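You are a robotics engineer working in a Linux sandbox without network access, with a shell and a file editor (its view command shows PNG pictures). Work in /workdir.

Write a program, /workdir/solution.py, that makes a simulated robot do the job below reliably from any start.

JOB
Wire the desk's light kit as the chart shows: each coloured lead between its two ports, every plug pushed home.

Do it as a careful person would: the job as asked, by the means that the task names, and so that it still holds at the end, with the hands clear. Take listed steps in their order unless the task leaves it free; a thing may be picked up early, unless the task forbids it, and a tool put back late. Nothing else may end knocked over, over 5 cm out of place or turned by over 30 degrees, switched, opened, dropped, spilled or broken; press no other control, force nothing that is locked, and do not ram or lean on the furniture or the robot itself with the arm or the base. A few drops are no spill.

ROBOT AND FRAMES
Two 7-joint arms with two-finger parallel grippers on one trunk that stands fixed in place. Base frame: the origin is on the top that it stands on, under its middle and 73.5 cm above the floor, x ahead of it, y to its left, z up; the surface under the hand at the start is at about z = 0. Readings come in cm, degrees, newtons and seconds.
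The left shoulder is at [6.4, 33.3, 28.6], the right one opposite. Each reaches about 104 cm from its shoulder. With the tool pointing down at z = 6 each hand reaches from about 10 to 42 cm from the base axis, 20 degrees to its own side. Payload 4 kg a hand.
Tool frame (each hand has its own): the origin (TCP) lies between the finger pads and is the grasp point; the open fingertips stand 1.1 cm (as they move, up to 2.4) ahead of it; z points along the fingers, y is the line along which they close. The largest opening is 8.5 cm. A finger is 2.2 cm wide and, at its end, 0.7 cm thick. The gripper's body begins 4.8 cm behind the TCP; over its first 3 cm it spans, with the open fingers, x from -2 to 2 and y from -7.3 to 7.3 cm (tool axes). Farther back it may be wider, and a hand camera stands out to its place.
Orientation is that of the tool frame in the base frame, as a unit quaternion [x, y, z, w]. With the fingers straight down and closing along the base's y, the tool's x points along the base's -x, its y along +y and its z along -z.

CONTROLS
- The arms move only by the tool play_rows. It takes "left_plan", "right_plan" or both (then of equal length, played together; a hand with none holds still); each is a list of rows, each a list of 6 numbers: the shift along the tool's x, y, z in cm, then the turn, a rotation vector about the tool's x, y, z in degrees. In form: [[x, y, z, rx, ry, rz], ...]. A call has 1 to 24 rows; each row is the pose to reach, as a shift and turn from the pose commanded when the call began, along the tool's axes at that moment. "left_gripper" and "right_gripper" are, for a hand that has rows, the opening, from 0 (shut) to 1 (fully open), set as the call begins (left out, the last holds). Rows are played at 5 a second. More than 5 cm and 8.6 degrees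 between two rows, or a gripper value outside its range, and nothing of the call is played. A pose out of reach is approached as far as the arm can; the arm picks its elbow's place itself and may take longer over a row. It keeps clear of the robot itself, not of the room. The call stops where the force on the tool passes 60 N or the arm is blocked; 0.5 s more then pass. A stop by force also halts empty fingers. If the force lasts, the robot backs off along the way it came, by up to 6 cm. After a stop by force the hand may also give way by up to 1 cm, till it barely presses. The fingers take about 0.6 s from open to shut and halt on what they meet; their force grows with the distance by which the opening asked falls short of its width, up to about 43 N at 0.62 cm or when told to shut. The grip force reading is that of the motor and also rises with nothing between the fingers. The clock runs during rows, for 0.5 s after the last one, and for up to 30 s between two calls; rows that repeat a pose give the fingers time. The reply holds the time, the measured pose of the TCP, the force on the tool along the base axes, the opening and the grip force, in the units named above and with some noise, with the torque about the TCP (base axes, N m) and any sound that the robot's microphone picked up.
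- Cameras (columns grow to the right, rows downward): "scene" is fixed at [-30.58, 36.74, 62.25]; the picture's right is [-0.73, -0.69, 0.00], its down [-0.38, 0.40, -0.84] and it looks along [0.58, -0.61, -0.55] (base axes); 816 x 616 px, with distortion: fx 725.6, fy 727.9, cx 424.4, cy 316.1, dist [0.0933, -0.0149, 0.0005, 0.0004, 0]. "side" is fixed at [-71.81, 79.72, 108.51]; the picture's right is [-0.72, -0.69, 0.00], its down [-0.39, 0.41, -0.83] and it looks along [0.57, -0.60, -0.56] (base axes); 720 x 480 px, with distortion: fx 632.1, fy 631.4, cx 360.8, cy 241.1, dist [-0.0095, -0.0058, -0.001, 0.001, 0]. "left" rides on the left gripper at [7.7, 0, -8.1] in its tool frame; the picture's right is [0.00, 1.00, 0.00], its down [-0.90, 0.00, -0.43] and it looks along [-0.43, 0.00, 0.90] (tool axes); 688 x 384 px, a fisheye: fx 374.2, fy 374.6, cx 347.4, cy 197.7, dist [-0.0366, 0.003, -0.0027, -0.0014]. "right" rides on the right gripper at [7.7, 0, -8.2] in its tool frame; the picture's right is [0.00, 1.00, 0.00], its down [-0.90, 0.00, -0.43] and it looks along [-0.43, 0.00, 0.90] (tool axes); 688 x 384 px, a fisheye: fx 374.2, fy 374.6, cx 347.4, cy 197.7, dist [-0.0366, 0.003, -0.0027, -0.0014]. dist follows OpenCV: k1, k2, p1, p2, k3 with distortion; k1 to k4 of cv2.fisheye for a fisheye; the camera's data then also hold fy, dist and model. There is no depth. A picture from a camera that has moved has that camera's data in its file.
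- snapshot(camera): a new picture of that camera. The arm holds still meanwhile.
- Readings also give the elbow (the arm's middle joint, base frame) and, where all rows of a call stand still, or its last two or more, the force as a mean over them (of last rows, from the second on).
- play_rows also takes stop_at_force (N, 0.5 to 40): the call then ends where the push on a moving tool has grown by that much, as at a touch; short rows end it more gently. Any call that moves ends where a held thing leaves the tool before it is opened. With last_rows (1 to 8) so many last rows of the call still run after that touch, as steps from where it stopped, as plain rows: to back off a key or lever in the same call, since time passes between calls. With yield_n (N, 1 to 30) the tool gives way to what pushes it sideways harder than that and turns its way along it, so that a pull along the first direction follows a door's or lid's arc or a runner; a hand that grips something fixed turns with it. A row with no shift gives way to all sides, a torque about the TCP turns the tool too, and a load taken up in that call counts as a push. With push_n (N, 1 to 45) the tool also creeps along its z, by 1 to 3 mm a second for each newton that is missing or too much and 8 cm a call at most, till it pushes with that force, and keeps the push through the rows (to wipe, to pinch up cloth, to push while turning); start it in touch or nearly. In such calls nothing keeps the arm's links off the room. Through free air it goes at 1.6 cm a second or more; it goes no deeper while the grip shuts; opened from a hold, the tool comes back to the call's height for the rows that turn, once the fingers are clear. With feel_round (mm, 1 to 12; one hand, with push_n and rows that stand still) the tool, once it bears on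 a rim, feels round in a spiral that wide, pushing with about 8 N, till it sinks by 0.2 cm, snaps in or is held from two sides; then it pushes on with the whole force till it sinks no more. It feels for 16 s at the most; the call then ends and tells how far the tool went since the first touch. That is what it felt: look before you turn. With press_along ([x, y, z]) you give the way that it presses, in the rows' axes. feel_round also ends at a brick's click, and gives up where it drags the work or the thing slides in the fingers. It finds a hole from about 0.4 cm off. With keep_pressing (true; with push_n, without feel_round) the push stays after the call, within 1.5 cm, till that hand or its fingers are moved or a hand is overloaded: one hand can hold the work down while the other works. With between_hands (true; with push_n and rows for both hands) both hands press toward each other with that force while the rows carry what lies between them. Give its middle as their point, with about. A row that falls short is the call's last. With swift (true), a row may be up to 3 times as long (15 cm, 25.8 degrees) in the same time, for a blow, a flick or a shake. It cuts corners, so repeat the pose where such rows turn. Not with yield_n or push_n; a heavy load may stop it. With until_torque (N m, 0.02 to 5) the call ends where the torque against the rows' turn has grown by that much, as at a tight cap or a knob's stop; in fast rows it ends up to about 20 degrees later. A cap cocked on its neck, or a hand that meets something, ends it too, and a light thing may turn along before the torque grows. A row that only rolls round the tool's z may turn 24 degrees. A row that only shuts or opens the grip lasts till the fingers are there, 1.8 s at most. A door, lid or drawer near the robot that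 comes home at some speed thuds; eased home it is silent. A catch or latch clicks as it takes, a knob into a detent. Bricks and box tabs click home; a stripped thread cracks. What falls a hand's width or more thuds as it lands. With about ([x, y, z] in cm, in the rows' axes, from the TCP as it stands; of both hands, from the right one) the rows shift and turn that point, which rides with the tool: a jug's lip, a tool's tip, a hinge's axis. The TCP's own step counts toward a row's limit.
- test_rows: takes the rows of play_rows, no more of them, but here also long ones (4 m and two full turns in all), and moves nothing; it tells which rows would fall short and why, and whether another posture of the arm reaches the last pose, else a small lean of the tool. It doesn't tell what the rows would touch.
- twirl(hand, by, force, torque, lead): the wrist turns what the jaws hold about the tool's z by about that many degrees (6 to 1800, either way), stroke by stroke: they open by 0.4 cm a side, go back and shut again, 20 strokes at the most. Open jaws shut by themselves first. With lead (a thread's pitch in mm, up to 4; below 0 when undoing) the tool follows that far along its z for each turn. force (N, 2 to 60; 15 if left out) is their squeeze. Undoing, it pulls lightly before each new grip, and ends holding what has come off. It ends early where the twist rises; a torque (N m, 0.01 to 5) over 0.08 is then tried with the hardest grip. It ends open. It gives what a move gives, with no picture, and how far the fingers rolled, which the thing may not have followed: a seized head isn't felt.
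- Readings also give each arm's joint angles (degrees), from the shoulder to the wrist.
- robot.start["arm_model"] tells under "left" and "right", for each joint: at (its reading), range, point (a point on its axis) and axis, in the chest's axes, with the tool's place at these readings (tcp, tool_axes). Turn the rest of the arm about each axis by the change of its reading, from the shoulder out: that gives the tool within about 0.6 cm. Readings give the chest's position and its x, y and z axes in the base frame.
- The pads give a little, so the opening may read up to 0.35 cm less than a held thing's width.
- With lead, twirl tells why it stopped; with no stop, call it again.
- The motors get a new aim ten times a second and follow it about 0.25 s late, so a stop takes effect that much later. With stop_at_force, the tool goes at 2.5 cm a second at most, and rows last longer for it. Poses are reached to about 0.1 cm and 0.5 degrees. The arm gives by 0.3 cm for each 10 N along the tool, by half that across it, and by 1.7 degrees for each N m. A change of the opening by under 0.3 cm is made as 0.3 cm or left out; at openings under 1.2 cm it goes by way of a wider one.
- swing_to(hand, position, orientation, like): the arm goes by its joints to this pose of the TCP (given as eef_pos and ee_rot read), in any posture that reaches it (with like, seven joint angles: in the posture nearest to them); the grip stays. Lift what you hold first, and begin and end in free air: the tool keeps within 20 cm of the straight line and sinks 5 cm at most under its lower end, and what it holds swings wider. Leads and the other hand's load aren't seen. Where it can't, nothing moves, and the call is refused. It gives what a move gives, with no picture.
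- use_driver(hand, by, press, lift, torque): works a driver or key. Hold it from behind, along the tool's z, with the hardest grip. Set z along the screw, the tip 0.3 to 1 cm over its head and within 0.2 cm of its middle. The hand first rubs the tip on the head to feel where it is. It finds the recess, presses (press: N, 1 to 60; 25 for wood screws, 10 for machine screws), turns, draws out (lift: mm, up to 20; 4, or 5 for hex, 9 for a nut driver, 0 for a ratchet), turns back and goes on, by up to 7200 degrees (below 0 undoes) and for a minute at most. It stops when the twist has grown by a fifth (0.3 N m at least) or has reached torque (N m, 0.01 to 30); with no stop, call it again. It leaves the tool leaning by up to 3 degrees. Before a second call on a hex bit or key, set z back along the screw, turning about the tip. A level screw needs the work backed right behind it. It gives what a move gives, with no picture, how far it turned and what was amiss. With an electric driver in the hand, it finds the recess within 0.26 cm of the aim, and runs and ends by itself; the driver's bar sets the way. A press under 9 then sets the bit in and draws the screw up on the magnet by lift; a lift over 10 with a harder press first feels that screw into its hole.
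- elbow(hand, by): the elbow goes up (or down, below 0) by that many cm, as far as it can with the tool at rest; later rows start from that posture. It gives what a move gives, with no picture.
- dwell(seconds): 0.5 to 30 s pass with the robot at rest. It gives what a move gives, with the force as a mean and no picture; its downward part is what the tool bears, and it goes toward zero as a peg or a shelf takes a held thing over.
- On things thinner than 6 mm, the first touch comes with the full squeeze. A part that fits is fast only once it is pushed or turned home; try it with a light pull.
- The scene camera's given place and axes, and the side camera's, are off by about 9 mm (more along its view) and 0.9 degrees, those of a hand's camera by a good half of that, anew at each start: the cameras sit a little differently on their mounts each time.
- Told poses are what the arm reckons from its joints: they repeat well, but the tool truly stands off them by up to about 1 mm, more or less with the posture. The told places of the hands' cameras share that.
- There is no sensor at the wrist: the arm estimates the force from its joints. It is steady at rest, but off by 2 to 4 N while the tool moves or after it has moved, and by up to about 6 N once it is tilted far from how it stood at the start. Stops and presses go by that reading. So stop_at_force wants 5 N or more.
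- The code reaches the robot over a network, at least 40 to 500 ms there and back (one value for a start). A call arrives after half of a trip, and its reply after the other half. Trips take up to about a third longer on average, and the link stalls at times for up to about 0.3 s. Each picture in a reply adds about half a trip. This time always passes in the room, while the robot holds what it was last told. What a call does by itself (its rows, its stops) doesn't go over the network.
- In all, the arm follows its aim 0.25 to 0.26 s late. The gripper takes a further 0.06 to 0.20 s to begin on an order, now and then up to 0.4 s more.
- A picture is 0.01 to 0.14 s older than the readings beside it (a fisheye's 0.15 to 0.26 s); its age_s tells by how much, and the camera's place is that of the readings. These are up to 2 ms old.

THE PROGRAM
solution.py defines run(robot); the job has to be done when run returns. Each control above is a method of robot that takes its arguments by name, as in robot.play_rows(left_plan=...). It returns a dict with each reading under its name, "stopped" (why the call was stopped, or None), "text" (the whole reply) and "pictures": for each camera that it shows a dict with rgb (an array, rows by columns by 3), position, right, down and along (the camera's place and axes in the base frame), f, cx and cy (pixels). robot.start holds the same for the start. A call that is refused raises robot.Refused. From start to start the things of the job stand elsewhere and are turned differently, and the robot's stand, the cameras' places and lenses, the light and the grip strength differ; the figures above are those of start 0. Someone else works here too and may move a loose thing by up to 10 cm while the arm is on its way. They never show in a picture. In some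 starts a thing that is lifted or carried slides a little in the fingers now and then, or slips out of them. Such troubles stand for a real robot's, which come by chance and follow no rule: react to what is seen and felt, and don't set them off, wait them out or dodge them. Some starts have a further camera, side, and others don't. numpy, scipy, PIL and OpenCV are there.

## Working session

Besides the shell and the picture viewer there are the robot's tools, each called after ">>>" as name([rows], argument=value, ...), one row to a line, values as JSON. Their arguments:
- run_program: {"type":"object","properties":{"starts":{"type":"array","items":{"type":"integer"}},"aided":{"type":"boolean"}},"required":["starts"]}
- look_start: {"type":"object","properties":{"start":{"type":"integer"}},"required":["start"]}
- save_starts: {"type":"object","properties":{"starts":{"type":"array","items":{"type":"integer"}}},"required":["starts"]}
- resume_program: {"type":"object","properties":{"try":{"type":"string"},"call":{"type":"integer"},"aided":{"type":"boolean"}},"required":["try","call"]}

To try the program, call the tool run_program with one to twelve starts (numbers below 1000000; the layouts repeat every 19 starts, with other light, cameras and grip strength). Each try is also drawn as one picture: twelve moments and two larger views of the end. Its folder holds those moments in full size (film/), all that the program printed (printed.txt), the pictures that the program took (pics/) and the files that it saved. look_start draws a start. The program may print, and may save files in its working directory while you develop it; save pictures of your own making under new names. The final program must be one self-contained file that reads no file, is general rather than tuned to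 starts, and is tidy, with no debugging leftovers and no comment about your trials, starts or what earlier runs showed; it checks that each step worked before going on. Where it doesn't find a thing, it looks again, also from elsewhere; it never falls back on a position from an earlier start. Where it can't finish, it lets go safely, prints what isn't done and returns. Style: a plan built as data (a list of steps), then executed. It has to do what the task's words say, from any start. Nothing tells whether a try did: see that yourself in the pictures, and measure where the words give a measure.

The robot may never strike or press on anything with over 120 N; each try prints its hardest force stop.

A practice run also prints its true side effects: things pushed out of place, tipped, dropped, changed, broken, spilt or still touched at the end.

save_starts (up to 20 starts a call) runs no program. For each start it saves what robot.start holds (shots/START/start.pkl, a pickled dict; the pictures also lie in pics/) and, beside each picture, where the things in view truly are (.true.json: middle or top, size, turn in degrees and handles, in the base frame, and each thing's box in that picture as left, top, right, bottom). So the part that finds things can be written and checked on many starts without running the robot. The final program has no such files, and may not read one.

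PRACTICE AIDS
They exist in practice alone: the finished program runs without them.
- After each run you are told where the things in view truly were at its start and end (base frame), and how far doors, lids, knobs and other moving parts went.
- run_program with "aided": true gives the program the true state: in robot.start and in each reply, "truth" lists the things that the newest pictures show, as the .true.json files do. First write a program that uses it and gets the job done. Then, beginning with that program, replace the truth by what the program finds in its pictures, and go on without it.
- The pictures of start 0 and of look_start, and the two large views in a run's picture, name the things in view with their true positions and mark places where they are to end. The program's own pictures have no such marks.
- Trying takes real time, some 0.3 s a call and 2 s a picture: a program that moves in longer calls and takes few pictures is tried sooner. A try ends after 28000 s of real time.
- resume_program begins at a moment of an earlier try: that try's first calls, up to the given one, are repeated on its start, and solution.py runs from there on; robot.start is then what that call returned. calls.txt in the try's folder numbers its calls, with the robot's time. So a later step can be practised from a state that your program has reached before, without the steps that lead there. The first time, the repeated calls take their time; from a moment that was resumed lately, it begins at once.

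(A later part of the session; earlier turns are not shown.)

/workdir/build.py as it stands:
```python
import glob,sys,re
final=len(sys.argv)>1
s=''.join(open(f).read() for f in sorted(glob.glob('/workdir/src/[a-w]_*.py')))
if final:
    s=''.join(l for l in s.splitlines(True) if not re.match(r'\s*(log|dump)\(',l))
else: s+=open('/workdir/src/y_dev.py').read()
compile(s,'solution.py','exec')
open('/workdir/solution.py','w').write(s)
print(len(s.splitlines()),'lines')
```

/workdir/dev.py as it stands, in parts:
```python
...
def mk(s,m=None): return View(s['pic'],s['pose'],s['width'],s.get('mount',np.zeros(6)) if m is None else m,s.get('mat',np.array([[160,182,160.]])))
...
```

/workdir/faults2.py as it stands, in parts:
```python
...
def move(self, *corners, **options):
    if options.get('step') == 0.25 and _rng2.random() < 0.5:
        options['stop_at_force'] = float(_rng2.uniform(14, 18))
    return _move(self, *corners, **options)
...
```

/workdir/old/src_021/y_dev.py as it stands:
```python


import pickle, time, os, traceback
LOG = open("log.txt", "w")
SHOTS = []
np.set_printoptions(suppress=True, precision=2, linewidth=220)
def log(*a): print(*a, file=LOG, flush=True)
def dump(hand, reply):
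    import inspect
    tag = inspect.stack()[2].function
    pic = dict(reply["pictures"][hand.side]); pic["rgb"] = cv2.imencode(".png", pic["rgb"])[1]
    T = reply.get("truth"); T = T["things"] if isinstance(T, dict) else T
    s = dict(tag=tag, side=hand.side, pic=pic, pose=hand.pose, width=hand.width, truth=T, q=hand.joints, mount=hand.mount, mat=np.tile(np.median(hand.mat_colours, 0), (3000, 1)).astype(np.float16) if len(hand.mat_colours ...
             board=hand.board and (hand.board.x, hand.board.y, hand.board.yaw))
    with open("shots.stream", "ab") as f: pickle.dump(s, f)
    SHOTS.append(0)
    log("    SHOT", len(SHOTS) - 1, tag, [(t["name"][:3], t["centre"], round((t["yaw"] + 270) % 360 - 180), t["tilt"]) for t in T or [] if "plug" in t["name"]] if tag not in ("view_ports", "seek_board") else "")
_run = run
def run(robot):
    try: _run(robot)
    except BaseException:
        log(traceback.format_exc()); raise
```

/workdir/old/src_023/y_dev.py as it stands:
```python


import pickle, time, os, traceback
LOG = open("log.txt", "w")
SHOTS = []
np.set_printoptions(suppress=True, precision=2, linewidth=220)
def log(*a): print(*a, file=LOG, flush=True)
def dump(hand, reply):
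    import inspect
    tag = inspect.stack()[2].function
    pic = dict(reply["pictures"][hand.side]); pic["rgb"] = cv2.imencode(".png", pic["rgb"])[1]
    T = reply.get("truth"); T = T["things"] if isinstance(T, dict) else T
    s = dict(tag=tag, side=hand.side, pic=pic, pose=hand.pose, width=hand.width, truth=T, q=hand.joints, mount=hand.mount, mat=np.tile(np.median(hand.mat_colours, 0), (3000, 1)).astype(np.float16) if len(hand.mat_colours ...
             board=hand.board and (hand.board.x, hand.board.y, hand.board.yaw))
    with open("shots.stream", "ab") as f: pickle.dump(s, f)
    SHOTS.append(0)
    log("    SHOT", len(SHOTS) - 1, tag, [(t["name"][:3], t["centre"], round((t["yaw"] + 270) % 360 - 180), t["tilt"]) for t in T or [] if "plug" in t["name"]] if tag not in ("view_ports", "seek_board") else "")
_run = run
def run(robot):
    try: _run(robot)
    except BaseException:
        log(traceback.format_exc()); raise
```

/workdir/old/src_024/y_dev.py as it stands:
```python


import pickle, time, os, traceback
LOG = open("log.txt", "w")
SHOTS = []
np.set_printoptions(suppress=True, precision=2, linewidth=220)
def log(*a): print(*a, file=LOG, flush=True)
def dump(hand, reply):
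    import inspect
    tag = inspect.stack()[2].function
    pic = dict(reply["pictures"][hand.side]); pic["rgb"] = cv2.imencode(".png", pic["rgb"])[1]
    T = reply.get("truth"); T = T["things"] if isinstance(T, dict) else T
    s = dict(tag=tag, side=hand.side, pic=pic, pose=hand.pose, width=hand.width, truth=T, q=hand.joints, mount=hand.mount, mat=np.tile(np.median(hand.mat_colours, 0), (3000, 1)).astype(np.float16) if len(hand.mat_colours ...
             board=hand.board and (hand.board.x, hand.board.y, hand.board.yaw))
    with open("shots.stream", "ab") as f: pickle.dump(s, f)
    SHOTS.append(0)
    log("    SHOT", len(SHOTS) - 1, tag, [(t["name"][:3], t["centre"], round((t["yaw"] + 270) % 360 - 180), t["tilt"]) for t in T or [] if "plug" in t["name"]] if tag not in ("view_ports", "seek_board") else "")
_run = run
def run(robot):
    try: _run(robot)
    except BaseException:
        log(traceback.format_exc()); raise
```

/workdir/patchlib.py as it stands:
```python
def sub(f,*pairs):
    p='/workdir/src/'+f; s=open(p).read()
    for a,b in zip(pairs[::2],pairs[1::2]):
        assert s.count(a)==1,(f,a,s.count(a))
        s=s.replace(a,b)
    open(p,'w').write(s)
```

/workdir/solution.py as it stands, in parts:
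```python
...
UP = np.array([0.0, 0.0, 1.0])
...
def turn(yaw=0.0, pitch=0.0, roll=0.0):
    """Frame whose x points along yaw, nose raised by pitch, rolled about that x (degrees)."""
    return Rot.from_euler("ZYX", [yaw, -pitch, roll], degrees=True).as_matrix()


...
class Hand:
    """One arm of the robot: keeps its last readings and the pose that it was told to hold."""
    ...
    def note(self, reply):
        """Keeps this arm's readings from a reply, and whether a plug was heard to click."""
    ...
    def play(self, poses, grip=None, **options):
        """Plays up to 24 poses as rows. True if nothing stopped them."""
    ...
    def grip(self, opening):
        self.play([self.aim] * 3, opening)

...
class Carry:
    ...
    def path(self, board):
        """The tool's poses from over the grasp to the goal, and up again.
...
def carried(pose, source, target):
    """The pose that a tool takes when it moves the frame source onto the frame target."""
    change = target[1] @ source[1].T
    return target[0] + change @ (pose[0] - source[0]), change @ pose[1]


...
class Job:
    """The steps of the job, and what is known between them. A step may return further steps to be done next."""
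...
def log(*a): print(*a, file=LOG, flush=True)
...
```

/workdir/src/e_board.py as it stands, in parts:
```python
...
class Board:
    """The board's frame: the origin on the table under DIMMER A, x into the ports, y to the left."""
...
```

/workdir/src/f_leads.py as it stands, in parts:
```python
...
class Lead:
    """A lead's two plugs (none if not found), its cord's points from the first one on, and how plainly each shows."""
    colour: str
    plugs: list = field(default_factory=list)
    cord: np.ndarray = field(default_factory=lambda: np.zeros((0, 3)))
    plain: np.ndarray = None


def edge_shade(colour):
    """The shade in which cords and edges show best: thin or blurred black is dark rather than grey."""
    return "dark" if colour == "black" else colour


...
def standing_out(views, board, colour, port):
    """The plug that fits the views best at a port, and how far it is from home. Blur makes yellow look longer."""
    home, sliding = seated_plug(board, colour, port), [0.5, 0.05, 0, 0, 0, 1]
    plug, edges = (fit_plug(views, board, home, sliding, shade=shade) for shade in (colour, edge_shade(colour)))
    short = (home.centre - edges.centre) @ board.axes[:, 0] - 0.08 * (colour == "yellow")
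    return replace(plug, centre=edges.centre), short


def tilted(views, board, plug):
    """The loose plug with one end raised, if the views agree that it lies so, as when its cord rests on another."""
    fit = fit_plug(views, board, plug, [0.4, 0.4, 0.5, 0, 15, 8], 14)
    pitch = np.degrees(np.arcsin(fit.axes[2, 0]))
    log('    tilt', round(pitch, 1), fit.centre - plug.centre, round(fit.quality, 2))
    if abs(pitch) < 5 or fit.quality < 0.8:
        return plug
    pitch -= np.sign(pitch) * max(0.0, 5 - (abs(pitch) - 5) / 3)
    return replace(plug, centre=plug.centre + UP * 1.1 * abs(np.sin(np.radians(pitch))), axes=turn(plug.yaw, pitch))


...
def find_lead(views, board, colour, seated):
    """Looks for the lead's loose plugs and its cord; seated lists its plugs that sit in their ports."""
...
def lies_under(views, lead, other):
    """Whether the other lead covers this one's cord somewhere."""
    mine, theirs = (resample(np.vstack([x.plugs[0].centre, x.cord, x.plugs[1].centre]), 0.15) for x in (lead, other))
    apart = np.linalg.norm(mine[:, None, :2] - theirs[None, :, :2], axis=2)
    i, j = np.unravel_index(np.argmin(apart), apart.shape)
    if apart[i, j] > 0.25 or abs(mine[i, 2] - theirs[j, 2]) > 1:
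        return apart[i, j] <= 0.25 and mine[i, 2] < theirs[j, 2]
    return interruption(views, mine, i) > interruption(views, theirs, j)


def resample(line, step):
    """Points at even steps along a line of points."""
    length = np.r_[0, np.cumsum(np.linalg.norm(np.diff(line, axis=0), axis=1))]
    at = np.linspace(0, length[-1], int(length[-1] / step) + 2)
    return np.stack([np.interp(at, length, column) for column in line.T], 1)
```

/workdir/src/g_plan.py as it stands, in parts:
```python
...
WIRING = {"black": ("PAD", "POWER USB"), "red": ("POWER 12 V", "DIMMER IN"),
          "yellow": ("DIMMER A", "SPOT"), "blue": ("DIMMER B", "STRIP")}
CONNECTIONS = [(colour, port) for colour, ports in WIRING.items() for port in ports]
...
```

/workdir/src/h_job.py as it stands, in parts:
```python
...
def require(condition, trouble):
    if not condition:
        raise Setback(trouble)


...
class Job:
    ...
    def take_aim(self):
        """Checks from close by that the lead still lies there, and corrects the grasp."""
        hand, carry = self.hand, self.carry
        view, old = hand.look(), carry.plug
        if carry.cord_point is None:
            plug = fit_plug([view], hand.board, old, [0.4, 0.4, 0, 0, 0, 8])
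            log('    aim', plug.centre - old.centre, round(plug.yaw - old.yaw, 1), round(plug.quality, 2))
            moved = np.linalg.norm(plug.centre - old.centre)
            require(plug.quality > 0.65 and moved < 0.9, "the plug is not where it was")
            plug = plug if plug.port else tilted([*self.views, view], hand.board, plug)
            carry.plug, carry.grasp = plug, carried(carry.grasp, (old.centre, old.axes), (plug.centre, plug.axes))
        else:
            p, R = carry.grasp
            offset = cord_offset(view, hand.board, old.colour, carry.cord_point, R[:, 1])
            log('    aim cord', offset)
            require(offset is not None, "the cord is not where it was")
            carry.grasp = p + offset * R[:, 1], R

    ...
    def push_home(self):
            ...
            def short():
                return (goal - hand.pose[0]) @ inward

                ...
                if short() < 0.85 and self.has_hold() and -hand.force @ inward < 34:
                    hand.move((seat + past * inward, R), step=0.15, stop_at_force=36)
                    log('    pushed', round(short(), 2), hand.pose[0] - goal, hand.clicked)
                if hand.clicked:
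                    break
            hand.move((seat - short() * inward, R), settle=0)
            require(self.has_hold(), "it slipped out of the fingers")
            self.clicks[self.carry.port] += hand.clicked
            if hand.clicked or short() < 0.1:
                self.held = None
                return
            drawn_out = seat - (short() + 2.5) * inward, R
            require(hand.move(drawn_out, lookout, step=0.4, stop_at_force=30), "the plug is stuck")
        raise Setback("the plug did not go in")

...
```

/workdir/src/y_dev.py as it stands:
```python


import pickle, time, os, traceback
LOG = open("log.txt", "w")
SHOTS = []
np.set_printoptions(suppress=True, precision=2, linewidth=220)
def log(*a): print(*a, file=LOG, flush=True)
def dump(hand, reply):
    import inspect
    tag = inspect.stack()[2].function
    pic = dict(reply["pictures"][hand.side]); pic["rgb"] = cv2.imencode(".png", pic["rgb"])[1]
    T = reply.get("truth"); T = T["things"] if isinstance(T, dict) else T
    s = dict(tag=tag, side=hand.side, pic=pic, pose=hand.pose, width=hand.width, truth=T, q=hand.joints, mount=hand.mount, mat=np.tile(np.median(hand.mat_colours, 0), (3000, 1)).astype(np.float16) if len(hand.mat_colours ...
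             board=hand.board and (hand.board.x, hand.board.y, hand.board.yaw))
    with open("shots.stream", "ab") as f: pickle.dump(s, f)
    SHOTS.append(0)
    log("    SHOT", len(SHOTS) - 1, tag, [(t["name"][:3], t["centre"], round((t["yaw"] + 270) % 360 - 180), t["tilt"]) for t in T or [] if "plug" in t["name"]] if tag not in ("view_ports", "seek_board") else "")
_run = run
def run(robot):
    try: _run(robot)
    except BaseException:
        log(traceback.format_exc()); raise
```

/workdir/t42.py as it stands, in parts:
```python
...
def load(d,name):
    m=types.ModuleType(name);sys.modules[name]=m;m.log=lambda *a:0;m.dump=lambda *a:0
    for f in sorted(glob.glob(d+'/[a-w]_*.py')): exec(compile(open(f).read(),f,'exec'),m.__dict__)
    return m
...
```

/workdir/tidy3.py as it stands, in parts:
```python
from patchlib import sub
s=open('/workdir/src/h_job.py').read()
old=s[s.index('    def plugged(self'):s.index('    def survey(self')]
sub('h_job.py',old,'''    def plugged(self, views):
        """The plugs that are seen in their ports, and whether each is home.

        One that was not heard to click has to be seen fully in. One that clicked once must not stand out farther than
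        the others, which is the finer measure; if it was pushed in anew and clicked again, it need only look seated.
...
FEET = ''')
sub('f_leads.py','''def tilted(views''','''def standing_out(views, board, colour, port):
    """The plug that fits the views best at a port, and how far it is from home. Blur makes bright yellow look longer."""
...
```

View /workdir/v/a.png

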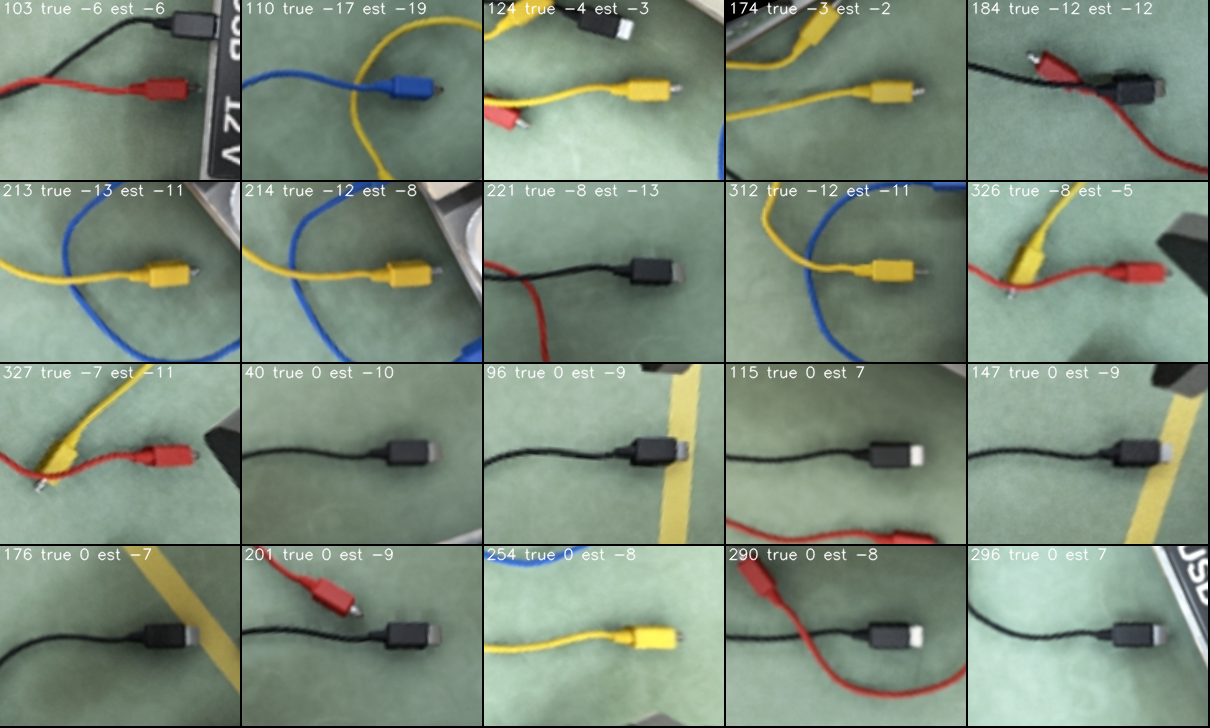

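```bash
cd /workdir && python - <<'EOF'
from patchlib import sub
sub('f_leads.py',
'''    plain: np.ndarray = None

''','''    plain: np.ndarray = None

    def line(self, step):
        """Points at even steps from one plug's middle to the other's."""
        return resample(np.vstack([self.plugs[0].centre, self.cord, self.plugs[1].centre]), step)

''',
'''def tilted(views, board, plug):
''','''def may_be_propped(plug, leads):
    """Whether another lead crosses the plug or the stretch of cord next to it."""
    own = leads[plug.colour].line(0.4)
    near = own[np.linalg.norm(own - plug.centre, axis=1) < 11]
    return any(np.linalg.norm(near[:, None, :2] - lead.line(0.4)[:, :2], axis=2).min() < 1.2
               for lead in leads.values() if lead.plugs and lead.colour != plug.colour)


def tilted(views, board, plug):
''',
'''    mine, theirs = (resample(np.vstack([x.plugs[0].centre, x.cord, x.plugs[1].centre]), 0.15) for x in (lead, other))
''','''    mine, theirs = lead.line(0.15), other.line(0.15)
''')
sub('h_job.py',
'''            plug = plug if plug.port else tilted([*self.views, view], hand.board, plug)
''','''            if not old.port and may_be_propped(old, self.leads):
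                plug = tilted([*self.views, view], hand.board, plug)
''',
'''            if hand.clicked or short() < 0.1:
                self.held = None
                return
            drawn_out = seat - (short() + 2.5) * inward, R
''','''            # Without a click, a plug is let go only if it seems to be fully in and holds against a light pull.
            deep, drawn_out = short() < 0.1, (seat - (short() + 2.5) * inward, R)
            if hand.clicked or (deep and not hand.move(drawn_out, step=0.15, stop_at_force=8)):
                self.held = None
                return
            require(not deep, "the plug slid in the fingers instead of going in")
''')
EOF
python build.py
cat > t66.py <<'EOF'
from dev import *
import dev
D=pickle.load(open('tilts.pkl','rb'))
R=sorted(sum([pickle.load(open(f'/workdir/tiltres_{p}.pkl','rb')) for p in (0,1)],[]))
dev.log=lambda *a:0
for r in R:
    if abs(r[4])>2 or (abs(r[6]['now'][0])>6.5 and r[6]['now'][2]>.8):
        o=D[r[0]];V=[mk(s) for s in o['S'][:-1]];B=Board(*o['S'][-1]['board'])
        seated=[p for p,sh in (standing_out(V,B,c,port) for c,port in CONNECTIONS) if p.quality>0.6 and sh<1]
        leads={c:find_lead(V,B,c,[p for p in seated if p.colour==c]) for c in WIRING}
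        plug=min(leads[o['col']].plugs,key=lambda p:np.linalg.norm(p.centre-o['cen']))
        print(r[0],r[3],'true',r[4],'est',round(r[6]['now'][0]),may_be_propped(plug,leads))
EOF
python t66.py; cat faults.py
```

```text
1671 lines
40 black true 0 est -10 False
96 black true 0 est -9 False
103 red true -6 est -6 True
110 blue true -17 est -19 True
115 black true 0 est 7 False
124 yellow true -4 est -3 True
147 black true 0 est -9 False
174 yellow true -3 est -2 False
176 black true 0 est -7 False
184 black true -12 est -12 True
201 black true 0 est -9 False
213 yellow true -13 est -11 True
214 yellow true -12 est -8 True
221 black true -8 est -13 True
254 yellow true 0 est -8 False
290 black true 0 est -8 True
296 black true 0 est 7 False
312 yellow true -12 est -11 True
326 red true -8 est -5 False
327 red true -7 est -11 True

import inspect
_rng = np.random.default_rng(int.from_bytes(os.urandom(4), 'little'))
_play, _pinch, _n = Hand.play, Job.pinch, [0]
def play(self, poses, grip=None, **options):
    names = [f.function for f in inspect.stack()[1:5]]
    if self.width > 1 and len(poses) > 3 and _n[0] < 4 and not self.clicked_now() and ('bring' in names or 'push_home' in names) and 'push_n' not in options and _rng.random() < 0.09:
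        k = int(_rng.integers(1, len(poses)))
        if not _play(self, poses[:k], grip, **options): return False
        _n[0] += 1
        log('FAULT drop at', self.pose[0], names)
        _play(self, [self.aim] * 4, 3.6); _play(self, [self.aim] * 3, 0)
        poses = poses[k:]
    return _play(self, poses, grip, **options)
Hand.clicked_now = lambda self: False
Hand.play = play
def pinch(self):
    _pinch(self)
    if self.carry.port and _rng.random() < 0.3:
        ch = np.array([_rng.uniform(-0.5, 0.5), 0, _rng.uniform(-0.2, 0.2), 0, _rng.uniform(-9, 9), 0])
        log('FAULT slide', ch)
        self.held = self.held.moved(ch)
Job.pinch = pinch
```

```bash
cd /workdir && python - <<'EOF'
from patchlib import sub
sub('f_leads.py','axis=2).min() < 1.2\n               for lead','axis=2).min() < 1.8\n               for lead')
EOF
python t66.py | awk '{printf "%s:%s/%s=%s  ",$1,$4,$6,$7}'; echo
cat > faults3.py <<'EOF'

_rng = np.random.default_rng(int.from_bytes(os.urandom(4), 'little'))
_aim, _done = Job.take_aim, set()
def take_aim(self):
    _aim(self)
    c = self.carry
    if c.port and c.port not in _done and not c.plug.port and (c.plug.colour == 'black' or _rng.random() < 0.4):
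        _done.add(c.port)
        pitch = _rng.choice([-17, -15, -13, 14]); old = c.plug
        plug = replace(old, centre=old.centre + UP * 0.3, axes=turn(old.yaw, pitch))
        log('FAULT tilt', pitch)
        c.plug, c.grasp = plug, carried(c.grasp, (old.centre, old.axes), (plug.centre, plug.axes))
Job.take_aim = take_aim
EOF
python build.py && cat faults3.py >> solution.py
```

```text
40:0/-10=False  96:0/-9=False  103:-6/-6=True  110:-17/-19=True  115:0/7=False  124:-4/-3=True  147:0/-9=False  174:-3/-2=False  176:0/-7=False  184:-12/-12=True  201:0/-9=False  213:-13/-11=True  214:-12/-8=True  221:-8/-13=True  254:0/-8=False  290:0/-8=True  296:0/7=False  312:-12/-11=True  326:-8/-5=True  327:-7/-11=True  
1671 lines
```

>>> run_program(starts=[3,13,4,2], aided=true)

```text
start 3: the program ran to its end; ended at 766 s after 337 calls; force stops 0; side effects: none; picture: runs/025_start3/film.png
truly, at the start (base frame, cm): black lead middle [13.3, -5.2, 0.3]; black plug middle [14.6, 7.2, 0.6], turned -10.0 degrees; black plug middle [17.5, -16.9, 0.6], turned -156.0 degrees; red lead middle [18.7, 8.3, 0.3]; red plug middle [20.1, 20.7, 0.7], turned -11.0 degrees; red plug middle [22.6, -3.5, 0.7], turned -157.0 degrees; yellow lead middle [11.8, -18.1, 0.4]; yellow plug middle [15.9, -6.3, 0.7], turned -24.0 degrees; yellow plug middle [13.3, -30.5, 0.7], turned -169.0 degrees; blue lead middle [26.1, -25.0, 0.3]; blue plug middle [30.1, -13.2, 0.7], turned -23.0 degrees; blue plug middle [27.6, -37.4, 0.7], turned -169.0 degrees; amber bulb middle [41.5, -51.3, 4.7], turned -90.0 degrees; white bulb middle [33.5, -51.3, 4.7], turned -90.0 degrees; end cap middle [42.5, -57.8, 1.4], turned -90.0 degrees; amber bulb middle [25.5, -51.3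, 4.7], turned -90.0 degrees
truly, at the end (base frame, cm): black lead middle [23.9, 11.6, 3.0]; black plug middle [31.0, 16.0, 3.7], turned -90.0 degrees; black plug middle [31.0, 7.2, 3.7], turned -90.0 degrees; red lead middle [23.9, -2.6, 3.0]; red plug middle [31.0, 1.2, 3.7], turned -90.0 degrees; red plug middle [31.0, -6.5, 3.7], turned -90.0 degrees; yellow lead middle [24.1, -16.2, 3.1]; yellow plug middle [31.0, -11.0, 3.7], turned -90.0 degrees; yellow plug middle [31.0, -22.0, 3.7], turned -90.0 degrees; blue lead middle [24.4, -21.8, 2.8]; blue plug middle [31.0, -15.5, 3.7], turned -90.0 degrees; blue plug middle [31.0, -28.1, 3.7], turned -90.0 degrees; amber bulb middle [25.5, -51.3, 4.7], turned -90.0 degrees; white bulb middle [33.5, -51.3, 4.7], turned -90.0 degrees; white bulb middle [17.5, -51.3, 4.7], turned -90.0 degrees; amber bulb middle [41.5, -51.3, 4.7], turned -90.0 degrees
pinch: the fingers came down on something
push_home: the plug slid in the fingers instead of going in
All four leads are wired as the chart shows, with every plug home.

start 13: the program ran to its end; ended at 854 s after 386 calls; force stops 0; side effects: none; picture: runs/025_start13/film.png
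truly, at the start (base frame, cm): black lead middle [15.0, -2.2, 1.0]; black plug middle [17.3, 10.0, 0.6], turned -16.0 degrees; black plug middle [18.0, -14.3, 0.6], turned -161.0 degrees; red lead middle [18.3, 5.1, 0.3]; red plug middle [20.4, 17.7, 0.7], turned -15.0 degrees; red plug middle [21.2, -6.7, 0.7], turned -161.0 degrees; yellow lead middle [14.8, -17.8, 0.3]; yellow plug middle [14.9, -5.3, 0.7], turned -5.0 degrees; yellow plug middle [20.1, -29.2, 0.7], turned -151.0 degrees; blue lead middle [25.4, -22.5, 0.3]; blue plug middle [30.1, -10.9, 0.7], turned -27.0 degrees; blue plug middle [26.1, -35.0, 0.7], turned -172.0 degrees; white bulb middle [33.5, -51.3, 4.7], turned -90.0 degrees; amber bulb middle [41.5, -51.3, 4.7], turned -90.0 degrees; amber bulb middle [25.5, -51.3, 4.7], turned -90.0 degrees; castor socket middle [33.0, 25.0, 2.0], turned -90.0 degrees
truly, at the end (base frame, cm): black lead middle [23.8, 11.7, 3.5]; black plug middle [31.0, 16.0, 3.7], turned -90.0 degrees; black plug middle [30.9, 7.2, 3.6], turned -90.0 degrees; red lead middle [24.0, -3.5, 3.0]; red plug middle [31.0, 1.2, 3.7], turned -90.0 degrees; red plug middle [31.0, -6.5, 3.7], turned -90.0 degrees; yellow lead middle [24.1, -16.4, 3.1]; yellow plug middle [31.0, -11.0, 3.7], turned -90.0 degrees; yellow plug middle [31.0, -22.0, 3.7], turned -90.0 degrees; blue lead middle [24.4, -21.9, 2.9]; blue plug middle [31.0, -15.5, 3.7], turned -90.0 degrees; blue plug middle [31.0, -28.1, 3.7], turned -90.0 degrees; amber bulb middle [25.5, -51.3, 4.7], turned -90.0 degrees; white bulb middle [33.5, -51.3, 4.7], turned -90.0 degrees; white bulb middle [17.5, -51.3, 4.7], turned -90.0 degrees; amber bulb middle [41.5, -51.3, 4.7], turned -90.0 degrees
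push_home: the plug did not go in
push_home: the plug did not go in
push_home: the plug did not go in
All four leads are wired as the chart shows, with every plug home.

start 4: the program ran to its end; ended at 782 s after 337 calls; force stops 0; side effects: none; picture: runs/025_start4/film.png
truly, at the start (base frame, cm): black lead middle [15.2, -5.8, 0.3]; black plug middle [23.5, 3.5, 0.6], turned -46.0 degrees; black plug middle [11.7, -17.8, 0.6], turned 168.0 degrees; red lead middle [9.0, -6.1, 0.3]; red plug middle [16.2, 4.1, 0.7], turned -40.0 degrees; red plug middle [6.9, -18.4, 0.7], turned 175.0 degrees; yellow lead middle [16.4, -16.0, 0.3]; yellow plug middle [19.4, -3.9, 0.7], turned -19.0 degrees; yellow plug middle [18.8, -28.3, 0.7], turned -164.0 degrees; blue lead middle [20.8, -25.4, 0.3]; blue plug middle [26.4, -14.7, 0.7], turned -33.0 degrees; blue plug middle [19.6, -38.1, 0.7], turned -179.0 degrees; amber bulb middle [41.5, -51.3, 4.7], turned -90.0 degrees; white bulb middle [33.5, -51.3, 4.7], turned -90.0 degrees; amber bulb middle [25.5, -51.3, 4.7], turned -90.0 degrees; end cap middle [42.5, -57.8, 1.4], turned -90.0 degrees
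truly, at the end (base frame, cm): black lead middle [23.8, 11.5, 2.4]; black plug middle [30.9, 15.9, 3.6], turned -87.0 degrees; black plug middle [30.9, 7.2, 3.5], turned -91.0 degrees; red lead middle [23.9, -2.7, 3.0]; red plug middle [31.0, 1.2, 3.7], turned -90.0 degrees; red plug middle [31.0, -6.5, 3.7], turned -90.0 degrees; yellow lead middle [24.1, -16.5, 3.1]; yellow plug middle [31.0, -11.0, 3.7], turned -90.0 degrees; yellow plug middle [31.0, -22.0, 3.7], turned -90.0 degrees; blue lead middle [24.5, -21.0, 3.1]; blue plug middle [31.0, -15.5, 3.7], turned -90.0 degrees; blue plug middle [31.0, -28.1, 3.8], turned -90.0 degrees; amber bulb middle [25.5, -51.3, 4.7], turned -90.0 degrees; white bulb middle [33.5, -51.3, 4.7], turned -90.0 degrees; white bulb middle [17.5, -51.3, 4.7], turned -90.0 degrees; amber bulb middle [41.5, -51.3, 4.7], turned -90.0 degrees
pinch: the fingers came down on something
push_home: the plug did not go in
All four leads are wired as the chart shows, with every plug home.

start 2: the program ran to its end; ended at 892 s after 388 calls; force stops 0; side effects: none; picture: runs/025_start2/film.png
truly, at the start (base frame, cm): black lead middle [27.3, 5.8, 0.3]; black plug middle [29.4, 18.1, 0.6], turned -14.0 degrees; black plug middle [30.6, -6.2, 0.6], turned -160.0 degrees; red lead middle [11.0, -6.7, 0.4]; red plug middle [11.2, 5.8, 0.7], turned -5.0 degrees; red plug middle [16.3, -18.0, 0.7], turned -150.0 degrees; yellow lead middle [13.4, -20.1, 0.3]; yellow plug middle [18.4, -8.7, 0.7], turned -28.0 degrees; yellow plug middle [13.7, -32.6, 0.7], turned -174.0 degrees; blue lead middle [22.2, -24.7, 0.3]; blue plug middle [24.1, -12.3, 0.7], turned -13.0 degrees; blue plug middle [25.8, -36.6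, 0.7], turned -159.0 degrees; amber bulb middle [41.5, -51.3, 4.7], turned -90.0 degrees; white bulb middle [33.5, -51.3, 4.7], turned -90.0 degrees; amber bulb middle [25.5, -51.3, 4.7], turned -90.0 degrees; bulb holder middle [29.5, -51.3, 1.3], turned -90.0 degrees
truly, at the end (base frame, cm): black lead middle [23.9, 11.6, 3.0]; black plug middle [31.0, 16.0, 3.7], turned -90.0 degrees; black plug middle [31.0, 7.2, 3.7], turned -90.0 degrees; red lead middle [23.9, -2.6, 3.0]; red plug middle [31.0, 1.2, 3.7], turned -90.0 degrees; red plug middle [31.0, -6.5, 3.7], turned -89.0 degrees; yellow lead middle [24.1, -16.5, 3.0]; yellow plug middle [31.0, -11.0, 3.7], turned -89.0 degrees; yellow plug middle [31.0, -22.0, 3.7], turned -90.0 degrees; blue lead middle [24.4, -21.9, 2.8]; blue plug middle [31.0, -15.5, 3.7], turned -90.0 degrees; blue plug middle [31.0, -28.1, 3.6], turned -90.0 degrees; amber bulb middle [25.5, -51.3, 4.7], turned -90.0 degrees; white bulb middle [33.5, -51.3, 4.7], turned -90.0 degrees; white bulb middle [17.5, -51.3, 4.7], turned -90.0 degrees; amber bulb middle [41.5, -51.3, 4.7], turned -90.0 degrees
push_home: the plug slid in the fingers instead of going in
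pinch: the fingers came down on something
push_home: the plug slid in the fingers instead of going in
push_home: the plug slid in the fingers instead of going in
pinch: the fingers came down on something
pinch: the fingers came down on something
All four leads are wired as the chart shows, with every plug home.
```

```bash
cd /workdir && python build.py && python sm.py 025 | grep -E '==|FAULT|\*\*|!!' | sed 's/ NOCLICK/X/g' | cut -c1-330; grep -A12 'SHOT.*survey' runs/025_start4/log.txt | tail -14 | cut -c1-400
```

```text
1671 lines
== 025_start13
 bla POWER USB l 18,-14,-71 R o3.1 **tilt -13 |held x-0.16 z-0.18 p0.0 q0.93 |t0.99 |f-0.22 |p0.09(-0.0,-0.23)
 bla PAD r 16,21,95 R~ o3.1 **tilt 14 |t0.6 |p0.56X |p0.52X |p0.5X |t0.67 |p0.6X |p0.57X |p0.55X |t0.52 |p0.43X |p0.39(0.16,-0.09)X |p0.35(0.21,-0.15)X !!push_home the plug did not go in
 blu DIMMER B l 28,-13,46 R~ o2.8 **tilt -15 |held x0.13 z-0.13 p0.0 q0.92 |t0.74 |p0.51(0.02,-0.32)X |p0.48(0.02,-0.29)X |p0.37(0.02,-0.26)X |held x0.1 z-0.14 p0.0 q0.92 |t0.74 |p0.7X |p0.54(-0.04,-0.24)X |p0.12(-0.0,-0.59)X |held x-0.42 z0.0 p0.0 q0.79 |t0.91 |f0.45(0.07,-0.37) |p0.64(0.02,-0.61)X |p0.6(0.01,-0.59)X |p0.53(-0.
 yel SPOT l 20,-28,-84 R o2.0 **tilt 14 |t0.62 |p0.56X |p0.54X |p0.51X |t0.78 |f0.2(-0.03,0.78) |p0.34(-0.01,0.6)X |p0.28(-0.02,0.65)X |p0.21(-0.01,0.65)X |t0.52 |p0.45X |p0.41X |p0.35X !!push_home the plug did not go in
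== 025_start2
 blu DIMMER B l 24,-12,77 R o2.8 **tilt 14 |t0.73 |p0.63X |p0.19X |p-0.58X !!push_home the plug slid in the fingers instead of going in
 blu STRIP l 24,-37,-68 R~ o2.8 **tilt -17 !!pinch the fingers came down on something
 bla PAD l 25,15,64 R o3.1 **tilt 14 |t0.65 |p0.12X |p-0.55X |p-0.88X !!push_home the plug slid in the fingers instead of going in
 bla POWER USB l 25,-9,-55 R o3.1 **tilt -17 |held x-0.34 z-0.18 p0.0 q0.87 |t1.16 |f0.7(-0.02,-0.2) |p0.07(-0.01,-0.63)X |p-0.33(-0.01,-0.65)X |p-0.33(-0.01,-0.65)X !!push_home the plug slid in the fingers instead of going in
 red POWER 12 V l 12,6,122 R o2.8 **tilt -13 !!pinch the fingers came down on something
 yel SPOT l 15,-26,-109 R~ o2.8 **tilt -15 !!pinch the fingers came down on something
== 025_start3
 red POWER 12 V l 18,10,94 R o2.3 **tilt -15 !!pinch the fingers came down on something
 bla POWER USB l 17,-17,-65 R o3.1 **tilt -17 |held x-0.22 z-0.18 p0.0 q0.92 |t1.06 |f0.64(-0.03,-0.22) |p0.32(-0.03,-0.55)X |p-0.51(-0.03,-0.56)X |p-0.54(-0.04,-0.55)X
 bla PAD r 12,19,114 R~ o3.1 **tilt 14 |held x-0.04 z-0.14 p0.0 q0.89 |t0.72 |p0.64X |p-0.12(0.25,0.05)X |p-0.71(0.29,0.26)X !!push_home the plug slid in the fingers instead of going in
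== 025_start4
 bla PAD l 24,4,44 R o3.1 **tilt -15 |held x-0.32 z-0.19 p0.0 q0.88 |t1.24 |f0.05 |p0.32(0.07,-0.32)
 blu STRIP l 20,-38,-90 R o2.8 **tilt -13 !!pinch the fingers came down on something
 red DIMMER IN l 7,-18,-97 R~ o2.8 **tilt 14 |t0.7 |p0.58X |p0.55X |t0.86 |f0.25(-0.09,0.77) |p0.32(0.04,0.64)X |p0.24(0.04,0.65)X |t0.59 |p0.51X |p0.38X !!push_home the plug did not go in
 bla POWER USB l 23,-2,-76 R o3.1 **tilt -15 |held x-0.36 z-0.06 p0.0 q0.87 |t1.18 |f0.92(0.09,-0.22) |held x-0.37 z-0.04 p0.0 q0.88 |t1.15 |f0.82(0.12,-0.32) |p0.73(0.08,-0.57)X |held x-0.43 z-0.01 p0.0 q0.88 |t0.95 |f0.12 |p0.2
    SHOT 59 survey [('bla', [30.9, 15.9, 3.6], 3, 93), ('bla', [30.9, 7.2, 3.5], -1, 95), ('red', [31.0, 1.2, 3.7], 0, 90), ('red', [31.0, -6.5, 3.7], 0, 91), ('yel', [31.0, -11.0, 3.7], 0, 90), ('yel', [31.0, -22.0, 3.7], 0, 90), ('blu', [31.0, -15.5, 3.7], 0, 90), ('blu', [31.0, -28.1, 3.8], 0, 88)]
      swing left [ 24.54 -23.98  27.21] [-0.01  0.04  0.01] [ 76.  41.   4.  53.   2.  85. -73.] [ 76.  41.   3.  53.   3.  85. -74.] None 772.6
    SHOT 60 survey [('bla', [30.9, 15.9, 3.6], 3, 93), ('bla', [30.9, 7.2, 3.5], -1, 95), ('red', [31.0, 1.2, 3.7], 0, 90), ('red', [31.0, -6.5, 3.7], 0, 91), ('yel', [31.0, -11.0, 3.7], 0, 90), ('yel', [31.0, -22.0, 3.7], 0, 90), ('blu', [31.0, -15.5, 3.7], 0, 90), ('blu', [31.0, -28.1, 3.8], 0, 88)]
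   port PAD 0.84 0.08 True
   port POWER USB 0.91 0.04 True
   port POWER 12 V 0.99 -0.06 True
   port DIMMER IN 0.99 -0.06 True
   port DIMMER A 0.97 -0.06 True
   port SPOT 0.97 -0.05 True
   port DIMMER B 0.99 -0.05 True
   port STRIP 0.99 -0.02 True
  under {'black': set(), 'red': set(), 'yellow': set(), 'blue': {'yellow'}}
 step decide left 773
      swing left [25.99 54.99 36.  ] [ 0.01  0.02 -0.01] [-62.  -2. -13.  98.  -0.  83.  49.] [-46.  -2.   2.  99.   0.  83.  47.] None 781.8
```

```bash
cd /workdir && awk '/CARRY black PAD/{f=1} f{print; n++} n>36{exit}' runs/025_start4/log.txt | cut -c1-260 | tail -22; grep -h SETBACK runs/0{14,15,16,17,19,21,23,24}_*/log.txt | sort | uniq -c
```

```text
      play left 16 None [27.12 16.02  8.15] [27.13 15.98  8.15] F [1.0, -3.0, -1.6] w 1.72 None  127.8
 step push_home left 128
    SHOT 16 line_up [('bla', [27.5, 15.9, 6.0], 0, 105), ('bla', [14.7, -1.3, 0.9], -102, 78), ('red', [16.2, 4.1, 0.7], 50, 90), ('red', [6.9, -18.4, 0.7], -95, 90), ('yel', [19.4, -3.9, 0.7], 71, 90), ('yel', [18.8, -28.3, 0.7], -74, 90), ('blu', [26.4, -14.
    held [-0.32 -0.   -0.19] [0. 0. 0.] 0.88 believed [27.43 15.98  6.32]
      play left 8 None [29.44 16.02  5.73] [29.5  16.03  5.69] F [0.2, -0.3, 1.7] w 1.72 None  130.7
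      play left 13 None [32.24 16.02  5.73] [29.8  16.01  5.7 ] F [-2.6, -3.5, 0.7] w 1.72 None stopped in row 5 (left hand): the force on the tool changed by as much as was asked; the commanded pose now lies on the row's line, as far along as th 132.5
    touch 1.24 [-1.24 -0.01 -0.03]
      play left 5 None [29.8  16.01  5.7 ] [30.99 16.05  5.67] F [0.5, -1.5, -0.3] w 1.68 snap stopped in row 5 (left hand): it sank and bears again, or is held from two sides; the commanded pose is now the measured one 138.8
    felt 0.05 [-0.05  0.03 -0.06]
      play left 10 None [32.34 16.05  5.67] [30.72 16.09  5.41] F [-28.8, -8.4, 0.5] w 1.68 None  141.6
    pushed 0.32 [-0.32  0.07 -0.32] True
      play left 1 None [30.72 16.05  5.67] [30.63 16.06  5.34] F [-2.4, -5.0, -9.1] w 1.68 None  142.6
 step let_go left 143
      play left 3 3.0999999999999996 [30.72 16.05  5.67] [30.63 16.05  5.34] F [-1.5, -3.3, -1.5] w 3.08 None  144.6
      play left 4 None [30.72 16.05 10.67] [30.7  16.03 10.66] F [-0.7, -3.5, -2.2] w 3.08 None  146.1
      play left 1 None [30.72 16.05 12.  ] [30.7  16.04 11.98] F [-1.0, -3.0, -1.0] w 3.08 None  147.1
      play left 3 None [30.72 16.05 16.  ] [30.73 16.06 16.04] F [0.6, -1.8, -1.2] w 3.08 None  148.7
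 step survey left 149
      swing left [24.54  4.02 27.21] [0.01 0.02 0.05] [ 30.   8. -35. 107.  10.  65. -69.] [ 32.   8. -33. 106.  10.  65. -68.] None 150.9
      play left 3 8.5 [24.54  4.02 27.21] [24.51  4.   27.23] F [-0.8, -0.4, -0.3] w 8.53 None  152.8
    SHOT 17 survey [('bla', [30.9, 16.0, 3.5], 1, 95), ('bla', [15.0, 0.1, 0.9], -112, 77), ('red', [16.2, 4.2, 0.7], 50, 90), ('red', [6.9, -18.4, 0.7], -95, 90), ('yel', [19.4, -3.9, 0.7], 71, 90), ('yel', [18.8, -28.3, 0.7], -74, 90), ('blu', [26.4, -14.7, 
      swing left [ 24.54 -23.98  27.21] [ 0.01  0.   -0.06] [ 76.  41.   4.  53.   2.  85. -73.] [ 76.  41.   3.  53.   2.  85. -73.] None 156.6
      2 SETBACK approach the arm can't follow the way
      1 SETBACK bring it slipped out of the fingers
      2 SETBACK bring the lead is caught, or the arm can't go on
      4 SETBACK pinch the fingers came down on something
```

```bash
cd /workdir && grep -E ' 14[2-6]\.' runs/025_start4/calls.txt | cut -c1-80; python build.py && cat >> solution.py <<'EOF'

def run(robot):
    start = dict(pickle.load(open('/workdir/shots/4/start.pkl', 'rb'))) if os.path.exists('/workdir/shots/4/start.pkl') else None
    h = Hand.__new__(Hand); h.robot, h.side, h.clicked = robot, 'left', False
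    h.note(robot.start); h.aim = np.array([30.72, 16.05, 5.67]), h.pose[1]
    def show(tag):
        T = robot.snapshot(camera='scene')['truth']; T = T['things'] if isinstance(T, dict) else T
        print(tag, h.pose[0], h.force, h.clicked, [(t['centre'], t['yaw'], t['tilt']) for t in T if t['name'] == 'black plug'])
    h.play([h.aim] * 3); show('open')
    h.grip(0); show('shut')
    p, R = h.aim
    h.move((p + [1.3, 0, 0], R), step=0.15, stop_at_force=36); show('pushed')
    h.move((h.pose[0], R), settle=0); h.grip(3.1); show('open')
    h.move((p + [0, 0, 0.2], R)); h.grip(0); show('shut higher')
    h.move((p + [1.3, 0, 0.2], R), step=0.15, stop_at_force=36); show('pushed')
    h.move((h.pose[0], R), settle=0); h.grip(3.1); show('open')
EOF
```

```text
61 142.6 s play_rows
62 144.6 s play_rows
63 146.1 s play_rows
1671 lines
```

>>> resume_program(try="025_start4", call=62, aided=true)

```text
start 4: the program ran to its end; ended at 164 s after 17 calls; force stops 0; side effects: none; picture: runs/026_start4/film.png
truly, at the start (base frame, cm): black lead middle [15.2, -5.8, 0.3]; black plug middle [23.5, 3.5, 0.6], turned -46.0 degrees; black plug middle [11.7, -17.8, 0.6], turned 168.0 degrees; red lead middle [9.0, -6.1, 0.3]; red plug middle [16.2, 4.1, 0.7], turned -40.0 degrees; red plug middle [6.9, -18.4, 0.7], turned 175.0 degrees; yellow lead middle [16.4, -16.0, 0.3]; yellow plug middle [19.4, -3.9, 0.7], turned -19.0 degrees; yellow plug middle [18.8, -28.3, 0.7], turned -164.0 degrees; blue lead middle [20.8, -25.4, 0.3]; blue plug middle [26.4, -14.7, 0.7], turned -33.0 degrees; blue plug middle [19.6, -38.1, 0.7], turned -179.0 degrees; amber bulb middle [41.5, -51.3, 4.7], turned -90.0 degrees; white bulb middle [33.5, -51.3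, 4.7], turned -90.0 degrees; amber bulb middle [25.5, -51.3, 4.7], turned -90.0 degrees; end cap middle [42.5, -57.8, 1.4], turned -90.0 degrees
truly, at the end (base frame, cm): black lead middle [20.5, 11.1, 2.1]; black plug middle [31.0, 16.0, 3.6], turned -90.0 degrees; black plug middle [15.0, 0.1, 0.9], turned 158.0 degrees; red lead middle [9.0, -6.1, 0.3]; red plug middle [16.2, 4.2, 0.7], turned -40.0 degrees; red plug middle [6.9, -18.4, 0.7], turned 175.0 degrees; yellow lead middle [16.4, -16.0, 0.3]; yellow plug middle [19.4, -3.9, 0.7], turned -19.0 degrees; yellow plug middle [18.8, -28.3, 0.7], turned -164.0 degrees; blue lead middle [20.8, -25.4, 0.3]; blue plug middle [26.4, -14.7, 0.7], turned -33.0 degrees; blue plug middle [19.6, -38.1, 0.7], turned -179.0 degrees; castor socket middle [33.0, 25.0, 2.0], turned -90.0 degrees; castor socket middle [28.4, 25.0, 2.0], turned -90.0 degrees; socket holder middle [33.0, 27.2, 1.0], turned -90.0 degrees; castor socket middle [33.0, 29.4, 2.0], turned -90.0 degrees
open [30.61 16.06  5.31] [-1.4 -3.3 -1.5] False [([30.9, 16.0, 3.5], -89.0, 95), ([15.0, 0.1, 0.9], 158.0, 77)]
shut [30.6  16.07  5.31] [-1.5 -3.3 -1.3] False [([30.9, 16.0, 3.5], -90.0, 95), ([15.0, 0.1, 0.9], 158.0, 77)]
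pushed [30.74 16.08  5.37] [-21.6  -7.3  -3.8] False [([31.0, 16.0, 3.6], -90.0, 94), ([15.0, 0.1, 0.9], 158.0, 77)]
open [30.76 16.06  5.41] [-1.8 -4.1 -2.3] False [([30.9, 16.0, 3.5], -90.0, 95), ([15.0, 0.1, 0.9], 158.0, 77)]
shut higher [30.72 16.08  5.85] [-1.4 -1.7 -0.3] False [([30.9, 16.0, 3.5], -90.0, 95), ([15.0, 0.1, 0.9], 158.0, 77)]
pushed [30.8  16.08  5.89] [-22.4  -7.5   6.5] False [([31.0, 16.0, 3.6], -90.0, 94), ([15.0, 0.1, 0.9], 158.0, 77)]
open [30.82 16.11  5.87] [-1.7 -3.5 -1. ] False [([31.0, 16.0, 3.6], -90.0, 94), ([15.0, 0.1, 0.9], 158.0, 77)]
```

```bash
cd /workdir && python build.py && rm -f tilts.pkl && rm -rf old/src_027 && cp -r src old/src_027 && cp solution.py old/solution_027.py && tail -5 solution.py
```

```text
1671 lines
_run = run
def run(robot):
    try: _run(robot)
    except BaseException:
        log(traceback.format_exc()); raise
```

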